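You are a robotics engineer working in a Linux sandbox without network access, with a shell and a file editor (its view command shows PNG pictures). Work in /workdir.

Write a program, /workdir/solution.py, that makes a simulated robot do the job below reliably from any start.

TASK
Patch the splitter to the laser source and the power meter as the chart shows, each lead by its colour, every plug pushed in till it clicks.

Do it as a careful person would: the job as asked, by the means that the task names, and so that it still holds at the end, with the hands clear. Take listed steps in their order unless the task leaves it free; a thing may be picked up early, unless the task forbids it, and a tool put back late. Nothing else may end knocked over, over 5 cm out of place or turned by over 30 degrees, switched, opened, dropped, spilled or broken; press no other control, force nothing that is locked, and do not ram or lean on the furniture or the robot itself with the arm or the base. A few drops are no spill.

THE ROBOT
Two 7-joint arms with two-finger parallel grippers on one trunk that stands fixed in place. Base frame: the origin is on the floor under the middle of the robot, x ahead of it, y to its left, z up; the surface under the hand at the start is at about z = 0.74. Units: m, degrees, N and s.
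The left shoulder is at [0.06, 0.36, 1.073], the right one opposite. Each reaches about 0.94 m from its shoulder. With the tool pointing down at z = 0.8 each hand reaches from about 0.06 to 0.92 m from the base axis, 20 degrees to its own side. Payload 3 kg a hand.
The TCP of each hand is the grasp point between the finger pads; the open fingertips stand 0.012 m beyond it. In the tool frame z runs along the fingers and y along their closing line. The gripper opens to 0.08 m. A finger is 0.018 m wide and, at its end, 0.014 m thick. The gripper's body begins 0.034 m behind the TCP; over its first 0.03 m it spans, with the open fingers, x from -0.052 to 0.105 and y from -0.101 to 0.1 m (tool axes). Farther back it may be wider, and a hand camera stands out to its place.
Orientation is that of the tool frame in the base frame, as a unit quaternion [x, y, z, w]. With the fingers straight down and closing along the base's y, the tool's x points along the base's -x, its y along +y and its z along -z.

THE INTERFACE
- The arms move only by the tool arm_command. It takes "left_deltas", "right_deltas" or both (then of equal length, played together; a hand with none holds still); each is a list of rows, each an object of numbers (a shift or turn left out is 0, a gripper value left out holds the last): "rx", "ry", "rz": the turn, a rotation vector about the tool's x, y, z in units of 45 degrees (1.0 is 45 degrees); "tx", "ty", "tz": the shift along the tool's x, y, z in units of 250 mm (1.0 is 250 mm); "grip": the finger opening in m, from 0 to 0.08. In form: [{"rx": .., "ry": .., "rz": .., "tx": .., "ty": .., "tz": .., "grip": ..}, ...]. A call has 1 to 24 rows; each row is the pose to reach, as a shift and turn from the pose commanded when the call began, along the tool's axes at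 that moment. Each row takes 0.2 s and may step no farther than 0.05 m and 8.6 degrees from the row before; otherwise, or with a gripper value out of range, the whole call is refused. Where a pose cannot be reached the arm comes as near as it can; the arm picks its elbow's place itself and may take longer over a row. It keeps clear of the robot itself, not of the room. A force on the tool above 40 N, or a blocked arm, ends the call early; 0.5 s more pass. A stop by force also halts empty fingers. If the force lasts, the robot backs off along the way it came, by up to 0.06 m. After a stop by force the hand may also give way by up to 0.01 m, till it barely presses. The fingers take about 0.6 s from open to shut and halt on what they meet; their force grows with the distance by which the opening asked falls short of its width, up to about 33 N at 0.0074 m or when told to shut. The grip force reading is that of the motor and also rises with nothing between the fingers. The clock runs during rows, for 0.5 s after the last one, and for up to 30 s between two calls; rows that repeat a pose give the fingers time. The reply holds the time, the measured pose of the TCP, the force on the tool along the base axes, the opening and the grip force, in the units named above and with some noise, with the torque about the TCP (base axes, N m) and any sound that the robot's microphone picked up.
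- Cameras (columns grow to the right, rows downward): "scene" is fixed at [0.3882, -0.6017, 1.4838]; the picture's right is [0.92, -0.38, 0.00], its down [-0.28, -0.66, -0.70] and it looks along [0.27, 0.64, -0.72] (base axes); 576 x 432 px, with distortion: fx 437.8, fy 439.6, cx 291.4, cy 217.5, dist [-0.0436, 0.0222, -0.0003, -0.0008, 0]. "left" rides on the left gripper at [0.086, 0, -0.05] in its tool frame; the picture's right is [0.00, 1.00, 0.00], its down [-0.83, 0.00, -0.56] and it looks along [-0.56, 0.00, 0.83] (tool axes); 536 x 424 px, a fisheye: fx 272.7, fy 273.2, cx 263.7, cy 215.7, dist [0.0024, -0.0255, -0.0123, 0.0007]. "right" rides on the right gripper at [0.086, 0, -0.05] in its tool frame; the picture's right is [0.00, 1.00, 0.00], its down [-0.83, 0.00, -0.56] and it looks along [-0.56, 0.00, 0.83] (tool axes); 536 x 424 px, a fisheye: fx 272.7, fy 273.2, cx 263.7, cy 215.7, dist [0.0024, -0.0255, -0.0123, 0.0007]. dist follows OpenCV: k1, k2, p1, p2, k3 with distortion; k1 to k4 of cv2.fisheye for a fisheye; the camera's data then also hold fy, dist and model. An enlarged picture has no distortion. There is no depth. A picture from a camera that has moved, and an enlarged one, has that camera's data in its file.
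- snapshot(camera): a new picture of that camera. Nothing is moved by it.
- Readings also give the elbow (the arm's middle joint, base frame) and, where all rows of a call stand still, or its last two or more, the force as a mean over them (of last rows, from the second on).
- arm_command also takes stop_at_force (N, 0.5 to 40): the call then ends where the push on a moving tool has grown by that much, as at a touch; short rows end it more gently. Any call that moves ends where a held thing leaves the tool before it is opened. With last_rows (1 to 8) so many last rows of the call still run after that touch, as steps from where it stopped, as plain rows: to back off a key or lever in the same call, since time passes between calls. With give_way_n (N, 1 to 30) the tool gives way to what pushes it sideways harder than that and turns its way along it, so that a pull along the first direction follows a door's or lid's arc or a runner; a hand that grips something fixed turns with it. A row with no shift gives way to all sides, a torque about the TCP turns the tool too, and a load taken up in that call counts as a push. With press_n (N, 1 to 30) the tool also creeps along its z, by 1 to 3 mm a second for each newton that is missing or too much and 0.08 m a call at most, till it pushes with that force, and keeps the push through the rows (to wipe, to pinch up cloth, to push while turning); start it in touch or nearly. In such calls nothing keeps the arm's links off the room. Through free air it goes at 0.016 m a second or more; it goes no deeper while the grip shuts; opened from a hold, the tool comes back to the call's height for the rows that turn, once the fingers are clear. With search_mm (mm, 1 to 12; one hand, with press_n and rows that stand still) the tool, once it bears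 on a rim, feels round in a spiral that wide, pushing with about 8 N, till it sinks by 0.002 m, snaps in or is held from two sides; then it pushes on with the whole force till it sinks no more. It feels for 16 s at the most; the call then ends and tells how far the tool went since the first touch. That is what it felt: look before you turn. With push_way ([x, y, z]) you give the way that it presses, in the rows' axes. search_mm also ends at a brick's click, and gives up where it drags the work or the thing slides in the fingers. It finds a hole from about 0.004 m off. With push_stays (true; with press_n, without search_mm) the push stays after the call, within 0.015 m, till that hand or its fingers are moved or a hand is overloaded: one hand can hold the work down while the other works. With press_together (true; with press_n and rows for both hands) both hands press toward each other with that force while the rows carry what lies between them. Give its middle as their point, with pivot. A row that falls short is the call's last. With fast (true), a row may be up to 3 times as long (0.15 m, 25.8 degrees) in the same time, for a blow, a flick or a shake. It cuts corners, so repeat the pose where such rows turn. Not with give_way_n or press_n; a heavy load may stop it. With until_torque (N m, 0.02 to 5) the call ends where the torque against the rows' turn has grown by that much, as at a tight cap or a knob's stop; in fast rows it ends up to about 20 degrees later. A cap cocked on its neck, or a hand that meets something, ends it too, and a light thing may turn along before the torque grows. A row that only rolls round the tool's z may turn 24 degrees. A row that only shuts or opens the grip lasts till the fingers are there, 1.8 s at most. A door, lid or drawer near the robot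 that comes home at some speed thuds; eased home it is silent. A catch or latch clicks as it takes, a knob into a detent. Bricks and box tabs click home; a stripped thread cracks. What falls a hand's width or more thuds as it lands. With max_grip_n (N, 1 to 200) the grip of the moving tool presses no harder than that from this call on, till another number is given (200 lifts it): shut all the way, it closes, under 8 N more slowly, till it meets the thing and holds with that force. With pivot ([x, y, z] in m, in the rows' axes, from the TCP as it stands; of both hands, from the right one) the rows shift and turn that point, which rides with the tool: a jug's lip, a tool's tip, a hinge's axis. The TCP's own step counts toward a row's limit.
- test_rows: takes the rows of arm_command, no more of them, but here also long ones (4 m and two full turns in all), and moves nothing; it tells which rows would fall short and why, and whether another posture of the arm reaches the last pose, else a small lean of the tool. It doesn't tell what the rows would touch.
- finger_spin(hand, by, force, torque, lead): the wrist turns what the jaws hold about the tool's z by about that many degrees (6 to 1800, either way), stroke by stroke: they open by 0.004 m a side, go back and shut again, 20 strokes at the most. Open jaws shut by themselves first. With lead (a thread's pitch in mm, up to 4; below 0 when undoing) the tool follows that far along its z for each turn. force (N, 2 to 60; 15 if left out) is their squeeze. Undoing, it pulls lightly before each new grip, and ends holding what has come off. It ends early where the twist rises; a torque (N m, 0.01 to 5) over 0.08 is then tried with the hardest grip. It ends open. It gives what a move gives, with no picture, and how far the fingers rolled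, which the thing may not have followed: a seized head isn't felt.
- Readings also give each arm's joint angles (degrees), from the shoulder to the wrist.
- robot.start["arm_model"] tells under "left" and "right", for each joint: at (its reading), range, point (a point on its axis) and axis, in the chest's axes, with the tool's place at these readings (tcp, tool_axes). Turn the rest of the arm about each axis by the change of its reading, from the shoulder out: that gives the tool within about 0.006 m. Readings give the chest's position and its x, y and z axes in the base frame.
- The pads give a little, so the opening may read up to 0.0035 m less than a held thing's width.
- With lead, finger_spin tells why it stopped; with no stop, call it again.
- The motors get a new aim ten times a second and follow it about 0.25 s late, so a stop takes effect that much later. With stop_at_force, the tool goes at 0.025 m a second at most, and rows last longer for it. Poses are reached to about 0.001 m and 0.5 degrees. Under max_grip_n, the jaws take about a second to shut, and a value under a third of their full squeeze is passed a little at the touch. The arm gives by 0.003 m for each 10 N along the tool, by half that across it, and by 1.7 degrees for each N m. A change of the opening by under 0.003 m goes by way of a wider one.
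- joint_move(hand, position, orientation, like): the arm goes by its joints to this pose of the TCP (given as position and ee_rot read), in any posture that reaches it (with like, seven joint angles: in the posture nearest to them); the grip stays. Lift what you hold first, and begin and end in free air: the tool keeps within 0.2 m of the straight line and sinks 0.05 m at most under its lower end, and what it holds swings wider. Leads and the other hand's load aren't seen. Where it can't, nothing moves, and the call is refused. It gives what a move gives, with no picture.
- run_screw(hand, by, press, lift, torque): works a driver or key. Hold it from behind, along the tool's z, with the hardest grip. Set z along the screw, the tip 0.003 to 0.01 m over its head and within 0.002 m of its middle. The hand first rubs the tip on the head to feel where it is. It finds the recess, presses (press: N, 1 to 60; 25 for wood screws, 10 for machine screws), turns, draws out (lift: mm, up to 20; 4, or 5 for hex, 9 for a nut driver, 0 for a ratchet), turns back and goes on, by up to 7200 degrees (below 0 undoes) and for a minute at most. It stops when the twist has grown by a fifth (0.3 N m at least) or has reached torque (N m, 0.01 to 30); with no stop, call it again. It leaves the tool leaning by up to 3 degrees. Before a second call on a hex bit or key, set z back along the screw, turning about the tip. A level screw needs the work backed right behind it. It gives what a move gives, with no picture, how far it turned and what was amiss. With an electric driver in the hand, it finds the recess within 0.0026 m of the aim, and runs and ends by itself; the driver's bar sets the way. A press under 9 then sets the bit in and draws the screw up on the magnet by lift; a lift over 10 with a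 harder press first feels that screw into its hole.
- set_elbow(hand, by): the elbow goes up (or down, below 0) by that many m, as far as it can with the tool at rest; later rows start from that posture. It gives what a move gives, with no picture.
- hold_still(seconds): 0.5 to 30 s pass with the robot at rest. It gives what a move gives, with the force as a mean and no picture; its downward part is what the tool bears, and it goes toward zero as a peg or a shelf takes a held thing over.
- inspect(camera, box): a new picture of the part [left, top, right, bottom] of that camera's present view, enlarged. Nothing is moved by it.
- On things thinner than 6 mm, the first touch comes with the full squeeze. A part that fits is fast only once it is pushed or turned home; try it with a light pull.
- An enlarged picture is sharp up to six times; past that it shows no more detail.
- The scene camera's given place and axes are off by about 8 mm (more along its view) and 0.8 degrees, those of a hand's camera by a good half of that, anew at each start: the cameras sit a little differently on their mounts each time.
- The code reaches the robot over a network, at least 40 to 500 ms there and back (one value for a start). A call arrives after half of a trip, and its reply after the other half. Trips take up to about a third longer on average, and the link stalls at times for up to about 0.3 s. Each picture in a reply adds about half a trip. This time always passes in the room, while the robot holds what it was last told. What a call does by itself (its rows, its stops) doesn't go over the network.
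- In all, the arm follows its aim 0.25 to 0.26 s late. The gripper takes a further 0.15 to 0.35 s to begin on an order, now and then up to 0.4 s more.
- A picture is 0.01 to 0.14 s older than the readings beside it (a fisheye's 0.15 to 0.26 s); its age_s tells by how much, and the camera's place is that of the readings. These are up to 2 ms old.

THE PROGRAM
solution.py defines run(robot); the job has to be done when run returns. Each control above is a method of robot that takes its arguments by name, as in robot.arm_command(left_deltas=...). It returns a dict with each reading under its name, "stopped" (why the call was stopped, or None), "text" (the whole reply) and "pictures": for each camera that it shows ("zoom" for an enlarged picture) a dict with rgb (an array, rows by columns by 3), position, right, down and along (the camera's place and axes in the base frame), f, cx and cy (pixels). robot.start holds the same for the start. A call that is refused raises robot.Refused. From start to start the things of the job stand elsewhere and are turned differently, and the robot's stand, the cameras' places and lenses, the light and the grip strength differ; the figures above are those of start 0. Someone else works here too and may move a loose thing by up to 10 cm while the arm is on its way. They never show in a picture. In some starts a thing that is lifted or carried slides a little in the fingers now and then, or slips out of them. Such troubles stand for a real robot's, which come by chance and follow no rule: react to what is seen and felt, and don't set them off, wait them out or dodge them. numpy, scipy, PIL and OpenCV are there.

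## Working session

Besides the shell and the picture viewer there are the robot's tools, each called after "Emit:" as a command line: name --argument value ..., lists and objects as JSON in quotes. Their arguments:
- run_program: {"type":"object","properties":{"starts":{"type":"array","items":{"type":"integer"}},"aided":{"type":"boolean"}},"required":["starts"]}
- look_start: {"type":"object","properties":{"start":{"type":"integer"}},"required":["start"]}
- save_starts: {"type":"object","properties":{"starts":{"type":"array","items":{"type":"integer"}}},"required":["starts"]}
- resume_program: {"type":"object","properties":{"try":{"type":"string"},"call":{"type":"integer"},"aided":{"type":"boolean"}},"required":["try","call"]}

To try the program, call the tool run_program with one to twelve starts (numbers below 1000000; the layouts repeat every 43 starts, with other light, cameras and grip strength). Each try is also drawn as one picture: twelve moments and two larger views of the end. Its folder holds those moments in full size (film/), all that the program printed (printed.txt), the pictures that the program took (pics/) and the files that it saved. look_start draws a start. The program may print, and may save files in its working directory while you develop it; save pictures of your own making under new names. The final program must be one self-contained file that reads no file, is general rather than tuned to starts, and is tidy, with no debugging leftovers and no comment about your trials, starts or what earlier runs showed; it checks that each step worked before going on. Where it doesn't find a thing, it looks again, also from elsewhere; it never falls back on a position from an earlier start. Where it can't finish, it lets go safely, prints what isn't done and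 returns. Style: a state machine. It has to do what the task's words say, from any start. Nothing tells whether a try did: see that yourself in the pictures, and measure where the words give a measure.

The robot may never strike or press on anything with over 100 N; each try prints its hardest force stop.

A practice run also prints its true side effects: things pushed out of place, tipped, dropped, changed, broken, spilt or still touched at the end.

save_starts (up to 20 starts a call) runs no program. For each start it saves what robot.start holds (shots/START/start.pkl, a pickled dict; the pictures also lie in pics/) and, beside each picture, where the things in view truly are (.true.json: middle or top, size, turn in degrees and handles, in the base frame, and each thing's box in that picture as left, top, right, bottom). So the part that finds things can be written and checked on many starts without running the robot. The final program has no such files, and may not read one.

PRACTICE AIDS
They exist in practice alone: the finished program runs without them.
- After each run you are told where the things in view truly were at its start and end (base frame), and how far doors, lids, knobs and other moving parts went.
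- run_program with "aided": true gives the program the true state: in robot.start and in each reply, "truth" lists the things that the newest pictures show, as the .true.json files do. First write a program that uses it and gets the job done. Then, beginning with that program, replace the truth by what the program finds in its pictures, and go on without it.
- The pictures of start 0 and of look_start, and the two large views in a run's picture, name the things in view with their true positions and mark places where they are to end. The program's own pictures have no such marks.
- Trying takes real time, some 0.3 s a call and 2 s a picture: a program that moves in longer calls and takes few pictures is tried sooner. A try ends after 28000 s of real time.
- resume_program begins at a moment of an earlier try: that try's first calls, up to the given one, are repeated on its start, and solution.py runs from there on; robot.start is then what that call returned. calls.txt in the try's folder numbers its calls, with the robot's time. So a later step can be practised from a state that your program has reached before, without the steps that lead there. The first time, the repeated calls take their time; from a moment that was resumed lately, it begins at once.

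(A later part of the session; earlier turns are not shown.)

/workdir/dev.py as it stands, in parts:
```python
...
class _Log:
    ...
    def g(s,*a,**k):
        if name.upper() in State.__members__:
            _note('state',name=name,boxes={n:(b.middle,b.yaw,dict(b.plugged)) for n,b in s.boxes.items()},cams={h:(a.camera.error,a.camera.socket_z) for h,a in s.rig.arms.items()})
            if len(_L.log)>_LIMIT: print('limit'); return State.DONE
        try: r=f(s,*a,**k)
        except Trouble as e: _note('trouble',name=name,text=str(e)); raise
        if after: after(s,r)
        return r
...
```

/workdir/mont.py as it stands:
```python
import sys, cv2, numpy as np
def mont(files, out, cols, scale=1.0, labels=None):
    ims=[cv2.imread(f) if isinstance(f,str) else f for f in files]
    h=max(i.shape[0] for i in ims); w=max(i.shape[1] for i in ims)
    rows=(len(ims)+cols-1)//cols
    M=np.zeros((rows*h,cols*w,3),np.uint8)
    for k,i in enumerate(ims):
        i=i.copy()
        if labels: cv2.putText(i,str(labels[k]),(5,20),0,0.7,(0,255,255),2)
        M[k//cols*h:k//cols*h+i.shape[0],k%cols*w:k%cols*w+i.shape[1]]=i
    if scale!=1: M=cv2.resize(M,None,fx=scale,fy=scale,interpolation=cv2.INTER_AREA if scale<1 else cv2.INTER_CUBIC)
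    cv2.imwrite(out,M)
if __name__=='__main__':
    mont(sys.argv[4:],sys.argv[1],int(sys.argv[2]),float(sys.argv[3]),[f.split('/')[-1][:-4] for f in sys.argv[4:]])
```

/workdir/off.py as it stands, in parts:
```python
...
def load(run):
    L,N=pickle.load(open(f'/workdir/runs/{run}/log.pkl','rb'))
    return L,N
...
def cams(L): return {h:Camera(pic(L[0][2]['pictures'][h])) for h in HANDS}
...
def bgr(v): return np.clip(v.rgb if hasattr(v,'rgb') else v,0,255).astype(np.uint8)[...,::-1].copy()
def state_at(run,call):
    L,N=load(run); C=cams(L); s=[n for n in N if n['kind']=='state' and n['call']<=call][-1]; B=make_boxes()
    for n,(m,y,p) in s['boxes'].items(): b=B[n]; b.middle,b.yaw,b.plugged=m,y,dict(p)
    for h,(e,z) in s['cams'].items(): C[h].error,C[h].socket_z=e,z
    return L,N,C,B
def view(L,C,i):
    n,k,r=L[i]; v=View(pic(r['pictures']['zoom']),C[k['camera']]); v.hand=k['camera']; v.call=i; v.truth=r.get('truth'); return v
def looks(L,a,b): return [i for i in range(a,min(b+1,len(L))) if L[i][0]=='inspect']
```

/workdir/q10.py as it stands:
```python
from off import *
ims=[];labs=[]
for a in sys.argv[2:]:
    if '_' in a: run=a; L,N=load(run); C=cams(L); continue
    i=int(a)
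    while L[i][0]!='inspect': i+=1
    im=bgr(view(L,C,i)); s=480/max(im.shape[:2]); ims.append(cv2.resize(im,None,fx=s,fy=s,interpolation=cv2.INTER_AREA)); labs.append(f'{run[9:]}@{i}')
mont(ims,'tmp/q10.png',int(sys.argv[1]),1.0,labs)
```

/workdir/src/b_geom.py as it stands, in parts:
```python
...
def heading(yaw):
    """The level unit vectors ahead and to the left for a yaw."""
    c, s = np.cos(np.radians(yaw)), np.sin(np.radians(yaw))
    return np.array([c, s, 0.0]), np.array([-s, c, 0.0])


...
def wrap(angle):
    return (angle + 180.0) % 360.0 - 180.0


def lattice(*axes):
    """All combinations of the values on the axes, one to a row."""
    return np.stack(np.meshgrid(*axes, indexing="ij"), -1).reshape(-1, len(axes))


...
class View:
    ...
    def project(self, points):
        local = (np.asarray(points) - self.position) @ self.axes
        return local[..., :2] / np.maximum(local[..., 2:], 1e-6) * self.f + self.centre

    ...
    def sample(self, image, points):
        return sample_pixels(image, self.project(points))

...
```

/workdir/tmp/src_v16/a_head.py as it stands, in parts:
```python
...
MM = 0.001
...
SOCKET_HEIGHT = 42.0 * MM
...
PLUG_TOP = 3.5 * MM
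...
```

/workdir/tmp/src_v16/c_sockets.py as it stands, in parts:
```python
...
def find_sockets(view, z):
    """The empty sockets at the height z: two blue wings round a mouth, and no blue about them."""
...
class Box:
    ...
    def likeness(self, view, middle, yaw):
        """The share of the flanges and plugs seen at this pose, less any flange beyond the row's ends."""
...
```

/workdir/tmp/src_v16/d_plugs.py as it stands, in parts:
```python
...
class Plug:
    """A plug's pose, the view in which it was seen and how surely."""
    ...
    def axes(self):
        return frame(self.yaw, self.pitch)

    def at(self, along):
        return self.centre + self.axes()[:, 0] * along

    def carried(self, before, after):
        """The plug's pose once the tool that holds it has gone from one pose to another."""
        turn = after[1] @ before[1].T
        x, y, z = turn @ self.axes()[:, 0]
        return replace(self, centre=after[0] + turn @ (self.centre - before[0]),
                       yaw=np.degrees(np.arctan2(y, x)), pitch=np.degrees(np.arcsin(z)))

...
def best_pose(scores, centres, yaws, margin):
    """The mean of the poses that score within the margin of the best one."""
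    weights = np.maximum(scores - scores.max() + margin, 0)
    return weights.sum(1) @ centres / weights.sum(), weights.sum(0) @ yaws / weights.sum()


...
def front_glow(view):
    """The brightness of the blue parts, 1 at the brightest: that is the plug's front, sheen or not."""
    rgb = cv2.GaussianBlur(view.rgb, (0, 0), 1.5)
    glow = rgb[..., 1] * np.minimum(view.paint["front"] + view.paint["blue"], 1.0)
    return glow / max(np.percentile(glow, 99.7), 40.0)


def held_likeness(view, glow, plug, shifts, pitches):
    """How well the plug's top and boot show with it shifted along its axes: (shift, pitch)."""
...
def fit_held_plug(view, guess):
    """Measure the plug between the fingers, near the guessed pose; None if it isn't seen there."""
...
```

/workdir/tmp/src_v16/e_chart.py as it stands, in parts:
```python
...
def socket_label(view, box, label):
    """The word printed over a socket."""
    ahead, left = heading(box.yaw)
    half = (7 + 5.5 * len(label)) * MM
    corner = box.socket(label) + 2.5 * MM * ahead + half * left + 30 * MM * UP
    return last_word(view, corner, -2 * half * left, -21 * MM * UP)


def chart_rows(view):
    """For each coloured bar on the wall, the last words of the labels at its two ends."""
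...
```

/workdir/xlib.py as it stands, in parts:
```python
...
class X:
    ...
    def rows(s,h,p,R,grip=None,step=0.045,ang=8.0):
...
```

View /workdir/tmp/q15.png

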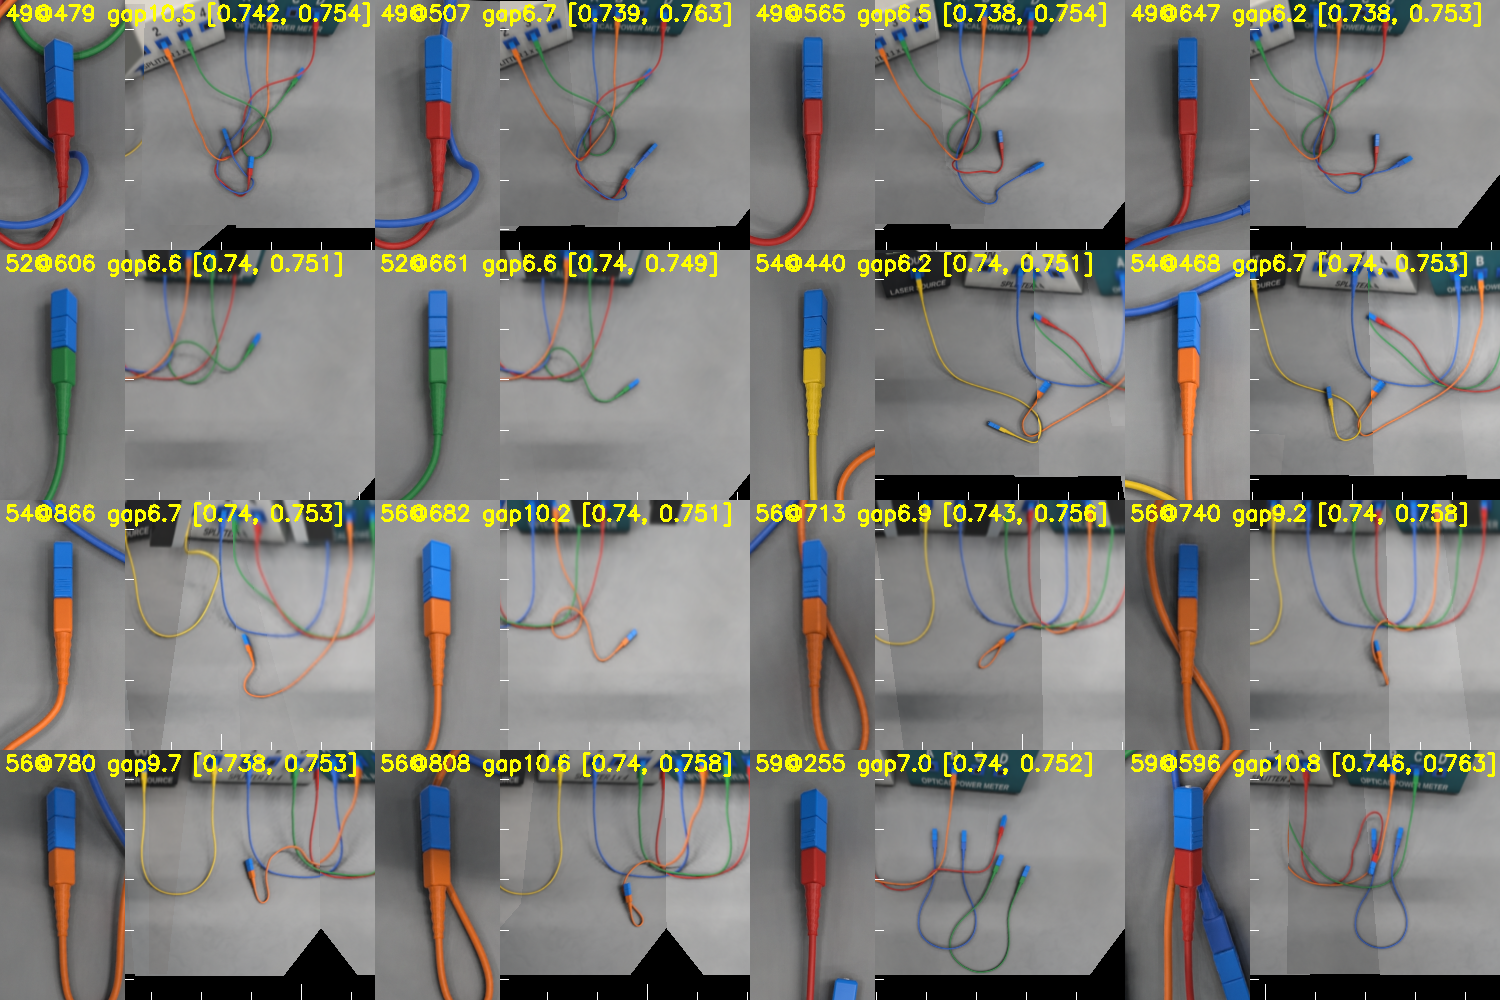

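```bash
cd /workdir && cat > q16.py <<'E'
from off import *
def truth_plug(v,near,colour):
    c=[t for t in v.truth or [] if t['name']==colour+' plug']
    if not c: return None
    return min(c,key=lambda t:np.linalg.norm(np.array(t['centre'])-near))
def pose(r,h): return np.array(r[h+'_position']),Rotation.from_quat(r[h+'_ee_rot']).as_matrix()
def held_cases(run):
    """(call, view, guess, ok) for each look at a held plug"""
    L,N=load(run); S=[n for n in N if n['kind']=='state']; C=cams(L)
    for h,(e,z) in S[-1]['cams'].items(): C[h].error,C[h].socket_z=e,z
    held=None
    for n in N:
        if n['kind']=='task':
            h=n['hand']; p=n['plug']; g=n['grip']; plug=Plug(p['colour'],p['centre'],p['yaw'])
            i=max(j for j in range(n['call']+1) if L[j][0]=='arm_command' and any(r.get('grip')==0 for r in L[j][1].get(h+'_deltas',[])))
            P=pose(L[i][2],h); yaw=plug.yaw+wrap(2*(g['yaw']-plug.yaw))/2
            c=P[0]-heading(yaw)[0]*((P[0]-plug.centre)@plug.axes()[:,0]); c[2]=C[h].socket_z-SOCKET_HEIGHT+PLUG_TOP
            held=(Plug(plug.colour,c,yaw),P)
        ok=n['kind']=='held'
        if ok or (n['kind']=='trouble' and n['name']=='measure_held' and 'between' in n['text']):
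            i=n['call']; j=max(j for j in range(i) if h+'_position' in L[j][2] and L[j][0]!='inspect'); P=pose(L[j][2],h)
            guess=held[0].carried(held[1],P)
            yield i,(lambda i=i:view(L,C,i)),guess,ok,P
            if ok: p=n['plug']; held=(Plug(p['colour'],p['centre'],p['yaw'],p['pitch']),P)
if __name__=='__main__':
  for run in sys.argv[1:]:
    for i,vf,guess,ok,P in held_cases(run):
        if ok: continue
        v=vf(); t=truth_plug(v,guess.centre,guess.colour)
        d=(np.array(t['centre'])-guess.centre)@guess.axes()*1000 if t else None
        glow=front_glow(v); plug=guess
        for shifts, pitches in ((lattice([0], np.arange(-3, 3.1), np.arange(-6, 6.1, 0.5)), np.arange(-20, 20.1, 2.0)),):
            scores = held_likeness(v, glow, plug, shifts * MM, pitches); shift,pitch=best_pose(scores, shifts * MM, pitches, 0.02)
        print(run[9:],i,guess.colour,'true-guess',None if d is None else np.round(d,1),'tilt',t and t['tilt'],t and t['foot_top_z'],'gp',round(guess.pitch,1),'score',round(scores.max(),2),np.round(shift*1000,1),round(pitch,1))
E
python q16.py $(ls runs | grep -E '^01[67]_')
```

```text
18 229 green true-guess [ 1.   0.1 -1.2] tilt 90 [0.831, 0.838] gp 0.0 score 0.81 [0.  0.  0.5] 0.0
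45 426 yellow true-guess [ 1.2 -0.6 -1.6] tilt 91 [0.778, 0.786] gp 0.0 score 0.97 [0. 0. 0.] 0.0
49 302 red true-guess [ 1.4  0.1 -2.9] tilt 91 [0.814, 0.823] gp -0.1 score 0.76 [ 0.   0.  -0.8] 1.5
50 427 orange true-guess [ 1.  -0.9 -3.3] tilt 94 [0.811, 0.822] gp 0.0 score 0.56 [ 0.   0.  -0.7] 5.6
52 315 yellow true-guess [ 2.4  0.2 -1.6] tilt 91 [0.83, 0.838] gp 0.0 score 0.93 [ 0. -1.  1.] 0.0
52 579 green true-guess [ 0.9  0.3 -4.4] tilt 50 [0.811, 0.853] gp -0.0 score 0.3 [0.  0.  3.2] -9.0
54 569 yellow true-guess [ 4.  -1.2 -2.3] tilt 91 [0.777, 0.785] gp -0.1 score 0.89 [0. 0. 0.] 0.0
54 600 yellow true-guess [ 2.1  0.3 -0.3] tilt 88 [0.83, 0.839] gp -0.0 score 0.91 [0. 1. 2.] -2.0
56 377 orange true-guess [-0.5 -0.4 -0.6] tilt 90 [0.832, 0.839] gp 0.0 score 0.95 [ 0. -1.  1.] 0.0
56 576 green true-guess [-0.5 -0.3 -3.2] tilt 92 [0.776, 0.786] gp -0.2 score 0.81 [ 0.   0.  -0.5] 2.0
56 651 orange true-guess [-0.3 -0.4  0.1] tilt 89 [0.831, 0.84] gp -0.0 score 0.84 [0.  0.  1.5] -2.0
56 839 orange true-guess [-1.  -1.2  0.2] tilt 89 [0.832, 0.842] gp 0.1 score 0.63 [ 0.  -1.   2.5] -2.0
59 183 red true-guess [ 1.9  0.7 -1. ] tilt 91 [0.778, 0.787] gp 0.1 score 0.96 [0.  0.  0.5] 0.0
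60 531 blue true-guess [-1.  -0.2 -1.5] tilt 91 [0.813, 0.822] gp 0.1 score 0.84 [0. 0. 2.] -4.0
60 637 blue true-guess [ 0.9  0.2 -1.5] tilt 90 [0.829, 0.837] gp -0.2 score 0.48 [0. 2. 2.] -4.0
60 669 blue true-guess [-1.5 -0.5  3.4] tilt 79 [0.83, 0.848] gp 0.0 score 0.5 [0.  1.1 4.5] -7.6
62 204 orange true-guess [ 0.2  0.5 -3. ] tilt 91 [0.778, 0.786] gp 0.0 score 0.93 [ 0.   0.  -0.5] 0.0
62 739 blue true-guess [1.8 0.2 5.3] tilt 80 [0.832, 0.849] gp -0.0 score 0.51 [ 0. -2. -2.] 12.0
62 849 blue true-guess [ 0.6  1.2 -2.8] tilt 90 [0.814, 0.822] gp 0.3 score 0.5 [0.  2.  0.6] -3.0
62 882 blue true-guess [-0.6 -0.2  5.9] tilt 74 [0.83, 0.853] gp -0.0 score 0.48 [ 0.   0.  -1.5] -2.1
63 649 red true-guess [ 2.5  0.1 -4.3] tilt 67 [0.817, 0.846] gp -0.1 score 0.3 [ 0.   3.  -1.7] -12.0
```

```bash
cd /workdir && cat > q17.py <<'E'
from q16 import *
import inspect
_fe=fit_edges; rec={}
def spy(view,edges_of,start,spread,reaches,least):
    v,s=_fe(view,edges_of,start,spread,reaches,least); rec.update(v=v,s=s,e=edges_of); return v,s
import off; off.fit_edges=spy
ims=[];labs=[]
for run in sys.argv[1:]:
    for i,vf,guess,ok,P in held_cases(run):
        if ok: continue
        v=vf(); rec.clear(); r=off.fit_held_plug(v,guess)
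        if not rec: continue
        if max(rec['s'])==0: continue
        im=bgr(v); c=v.project(guess.at(0.012))
        for vals,col in ((np.zeros(5),(0,255,255)),(rec['v'],(255,0,255))):
            for e in rec['e'](vals):
                for p in v.project(e[1]): cv2.circle(im,(int(p[0]),int(p[1])),1,col,-1)
        x,y=int(c[0]),int(c[1]); im=cv2.copyMakeBorder(im,200,200,200,200,0)[y+200-190:y+200+80,x+200-70:x+200+70]
        print(run[9:],i,np.round(rec['s'],1),np.round(rec['v']*[1000,1000,1000,1,1],1))
        ims.append(im); labs.append(f'{run[9:]}@{i}')
mont(ims,'tmp/q17.png',7,1.6,labs)
E
python q17.py $(ls runs | grep -E '^01[67]_')
```

```text
18 229 [0.8 1.  0.3 0.6 0.7 1. ] [-0.1  0.   0.1 -0.2 -0.6]
45 426 [1.  0.4 0.3 0.6 0.7 0.9] [-0.1  0.1 -0.   0.2 -0. ]
49 302 [0.8 0.3 0.3 0.  0.  0.9] [ 0.1 -0.2  0.1 -0.2 -0.4]
50 427 [0.2 0.9 0.3 0.4 1.  0.6] [ 0.2  0.  -0.2  0.5 -0.6]
52 315 [1.  0.6 0.3 0.9 0.6 0.7] [-0.  -0.5 -0.3 -1.   0.5]
54 569 [1.  1.  0.4 0.3 0.4 0.6] [ 0.   0.1 -0.1  0.   0.9]
54 600 [1.  0.6 0.6 0.7 0.4 0.6] [ 0.1  0.  -0.4 -0.1  1.2]
56 377 [1.  1.  0.3 0.7 0.7 0.9] [-0.3 -0.   0.1 -0.4 -0.6]
56 576 [1.  0.3 0.6 0.9 0.6 0.9] [ 0.1  0.1  0.7 -0.  -1.2]
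56 651 [0.3 1.  0.4 0.7 0.6 1. ] [-0.2  0.  -0.  -0.2  0.4]
56 839 [0.3 0.7 0.3 1.  0.  0.6] [ 0.   0.1 -0.2 -0.3  0.6]
59 183 [1.  0.3 0.7 0.7 0.3 0.3] [-0.1  0.  -0.3 -0.   0.5]
60 531 [1.  0.4 0.3 0.  0.4 0.7] [-0.2  0.   0.7 -0.3 -1.7]
60 637 [0.1 0.9 0.7 0.3 0.  0.6] [ 0.1  0.5 -1.   1.9  0.9]
60 669 [0.9 0.1 1.  0.7 0.6 0.1] [ 0.   0.1 -0.3  0.9  0.5]
62 204 [1.  0.3 0.4 0.6 0.9 0.6] [ 0.  -0.  -0.4  0.1  0.7]
62 739 [0.8 0.4 0.3 0.3 0.3 0. ] [ 0.1  0.4  0.4 -0.  -2.7]
62 849 [0.3 1.  0.  0.  1.  0.6] [-0.2 -0.6 -0.2 -0.2  1.1]
```

View /workdir/tmp/q17.png

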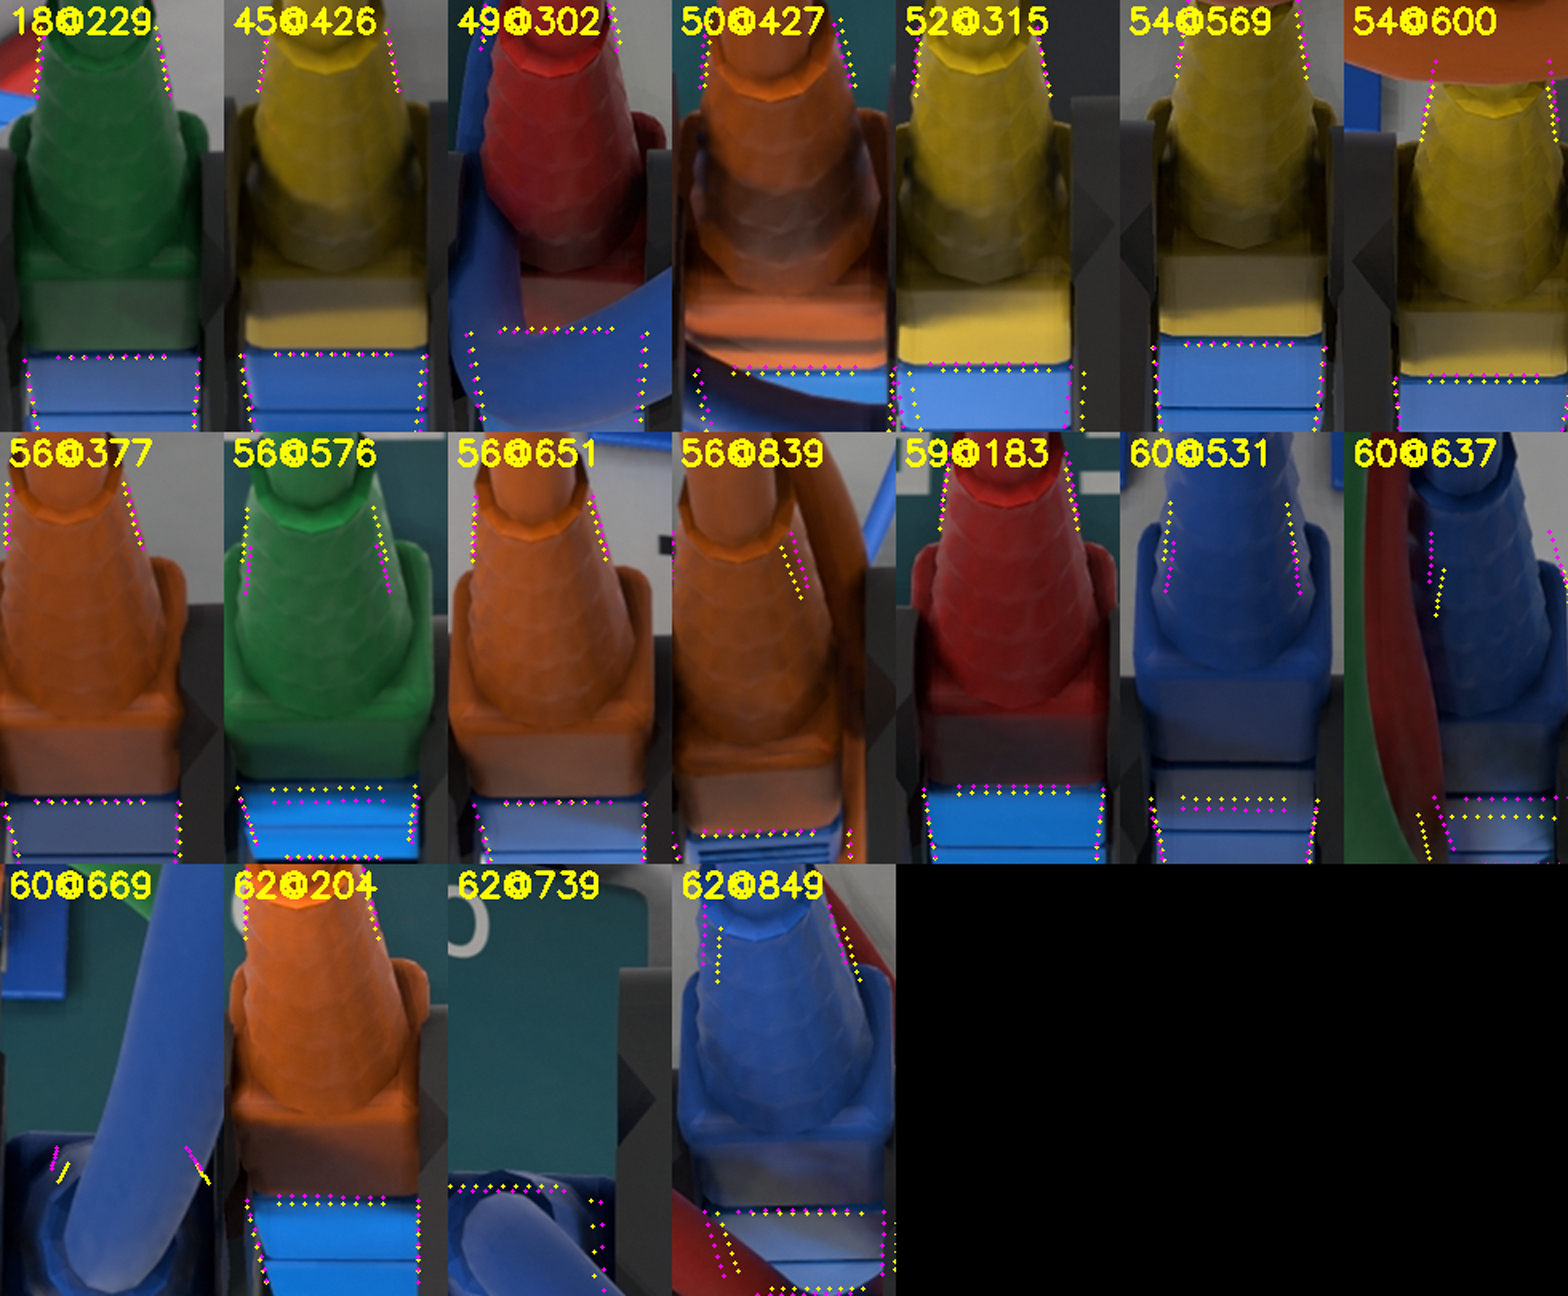

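```bash
cd /workdir && python q10.py 3 017_start57 402 403 33 017_start59 421 455 017_start57 34 && cat > q18.py <<'E'
from off import *
for run,c in (('017_start57',402),('017_start59',421),('017_start59',455)):
    L,N,C,B=state_at(run,c); 
    for i in looks(L,c,c+1):
        v=view(L,C,i); b=B['source']; S=find_sockets(v,v.camera.socket_z)
        print(run,i,b.middle,b.yaw,[(np.round(s.centre,3),s.face) for s in S],b.likeness(v,b.middle,b.yaw))
E
python q18.py
```

```text
017_start57 402 [0.77898978 0.25441221 0.78330223] -2.7517002418635492 [(array([0.79 , 0.25 , 0.783]), 'black')] 0.5
017_start57 403 [0.77898978 0.25441221 0.78330223] -2.7517002418635492 [(array([0.793, 0.124, 0.783]), 'white')] 0.5
017_start59 421 [0.77786853 0.19520988 0.78311759] 3.6848879773038634 [] 0.5
017_start59 422 [0.77786853 0.19520988 0.78311759] 3.6848879773038634 [(array([0.803, 0.071, 0.783]), 'white')] 0.5
017_start59 455 [0.77786853 0.19520988 0.78311759] 3.6848879773038634 [] 0.5
017_start59 456 [0.77786853 0.19520988 0.78311759] 3.6848879773038634 [(array([0.803, 0.071, 0.783]), 'white')] 0.5
```

View /workdir/tmp/q10.png

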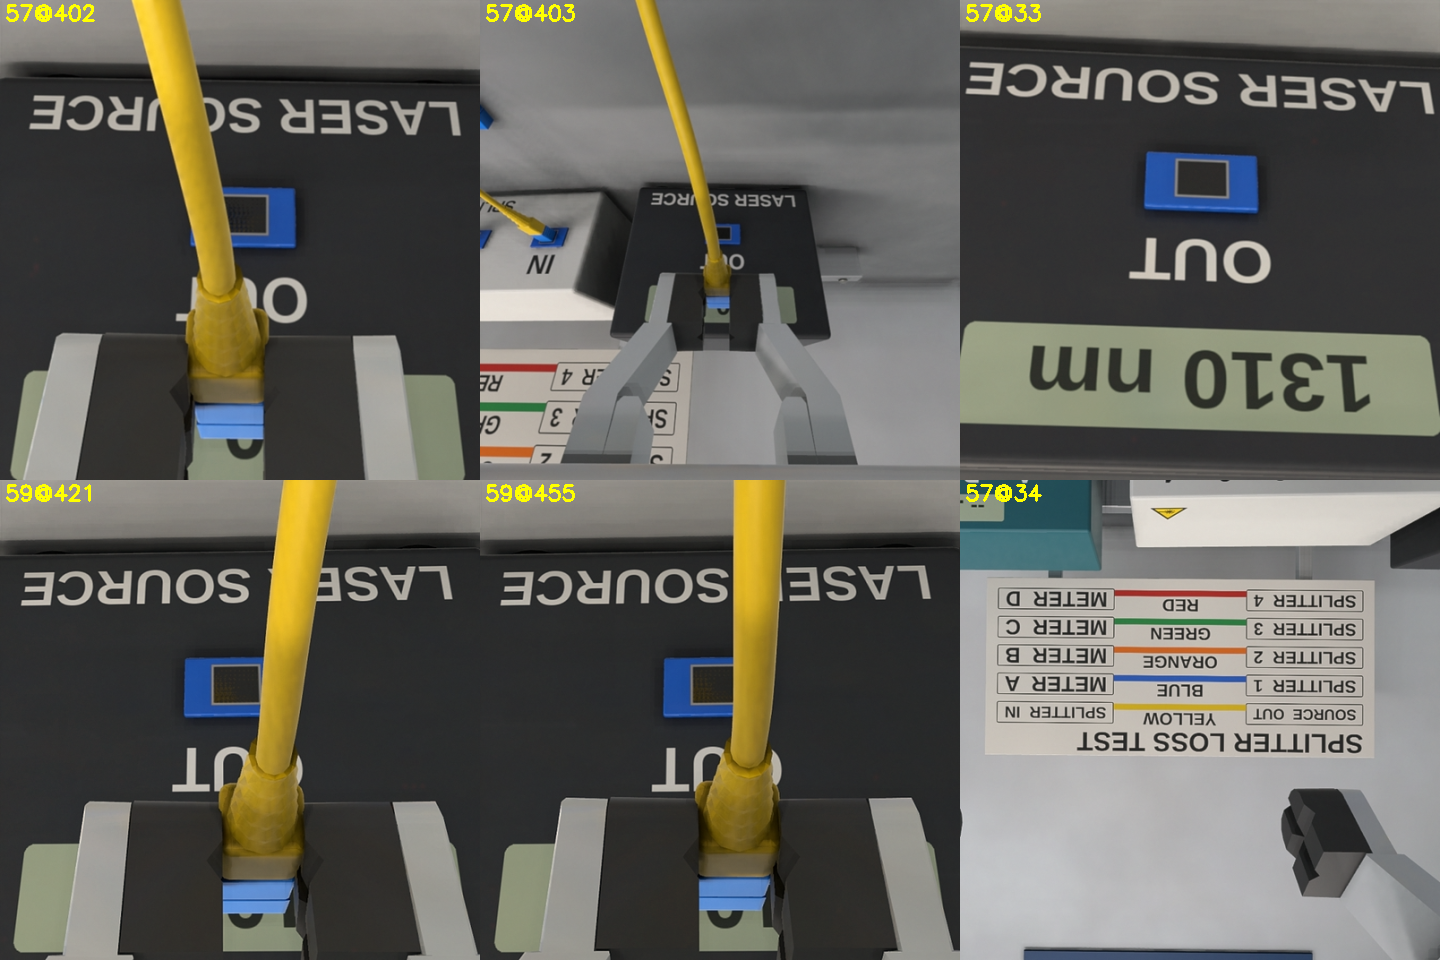

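```bash
cd /workdir && cat > q19.py <<'E'
from off import *
import off
def chart_case(run,k=0,verbose=False):
    L,N=load(run); S=[n for n in N if n['kind']=='state']
    j=[i for i,n in enumerate(S) if n['name']=='read_chart'][k]; a,b=S[j],S[j+1]
    L,N,C,B=state_at(run,b['call']); 
    for n,(m,y,p) in b['boxes'].items(): B[n].middle,B[n].yaw=m,y
    cal=looks(L,S[j-1]['call']+1,a['call'])[-2:]; rc=looks(L,a['call']+1,b['call'])
    labels={}
    for i,name in zip(cal+rc[:1],('splitter','meter','source')):
        v=view(L,C,i); labels.update({l:off.socket_label(v,B[name],l) for l in B[name].offsets})
    v=view(L,C,rc[1]); rows=off.chart_rows(v)
    words=[w for p in rows.values() for w in p]
    if not all(labels.values()): return run,'labels',[l for l in labels if not labels[l]]
    lk=np.array([[w[0]@l[0]-0.4*abs(np.log(w[1]/l[1])) for l in labels.values()] for w in words])
    r,c=linear_sum_assignment(-lk)
    return run,list(rows),[list(labels)[i] for i in c],round(lk[r,c].min(),2)
if __name__=='__main__':
    for k in range(4): print(chart_case('017_start57',k))
    for run in sys.argv[1:]: print(chart_case(run)[::3])
E
python q19.py $(ls runs | grep -E '^01[67]_')
```

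```text
('017_start57', ['red', 'orange', 'yellow', 'green', 'blue'], ['4', 'D', '2', 'B', 'OUT', 'IN', '3', 'C', '1', 'A'], np.float64(-1.56))
('017_start57', ['red', 'orange', 'yellow', 'green', 'blue'], ['4', 'D', '2', 'IN', 'OUT', 'B', '3', 'C', '1', 'A'], np.float64(-1.39))
('017_start57', ['red', 'orange', 'yellow', 'green', 'blue'], ['4', 'D', '2', 'B', 'OUT', 'IN', '3', 'C', '1', 'A'], np.float64(-1.42))
('017_start57', ['red', 'orange', 'yellow', 'green', 'blue'], ['4', 'D', '2', 'B', 'OUT', 'IN', '3', 'C', '1', 'A'], np.float64(0.95))
('016_start0', np.float64(0.94))
('016_start18', np.float64(0.93))
('016_start25', np.float64(0.92))
('017_start45', np.float64(0.89))
('017_start49', np.float64(0.96))
('017_start50', np.float64(0.85))
('017_start52', np.float64(0.88))
('017_start54', np.float64(0.92))
('017_start55', np.float64(0.95))
('017_start56', np.float64(0.87))
('017_start57', np.float64(-1.56))
('017_start59', np.float64(0.92))
('017_start60', np.float64(0.89))
('017_start62', np.float64(0.93))
('017_start63', np.float64(0.91))
```

```bash
cd /workdir && cat > q20.py <<'E'
from off import *
import off
ims=[]
def spy(view, corner, right, down):
    size = np.round(np.linalg.norm([down, right], axis=1) / np.linalg.norm(down) * 60).astype(int)
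    shares = lattice(*(np.linspace(0, 1, count) for count in size))
    g=view.sample(view.rgb, corner + shares @ [down, right]).reshape(*size,3); r=_lw(view,corner,right,down)
    im=bgr(g); cv2.putText(im,f'{r[1]:.2f}' if r else '-',(0,12),0,0.45,(0,0,255),1); ims.append(im); return r
_lw=off.last_word; off.last_word=spy
import q19
print(q19.chart_case('017_start57',0)); mont(ims,'tmp/q20.png',4,1.0)
E
python q20.py
```

```text
('017_start57', ['red', 'orange', 'yellow', 'green', 'blue'], ['4', 'D', '2', 'B', 'OUT', 'IN', '3', 'C', '1', 'A'], np.float64(-1.56))
```

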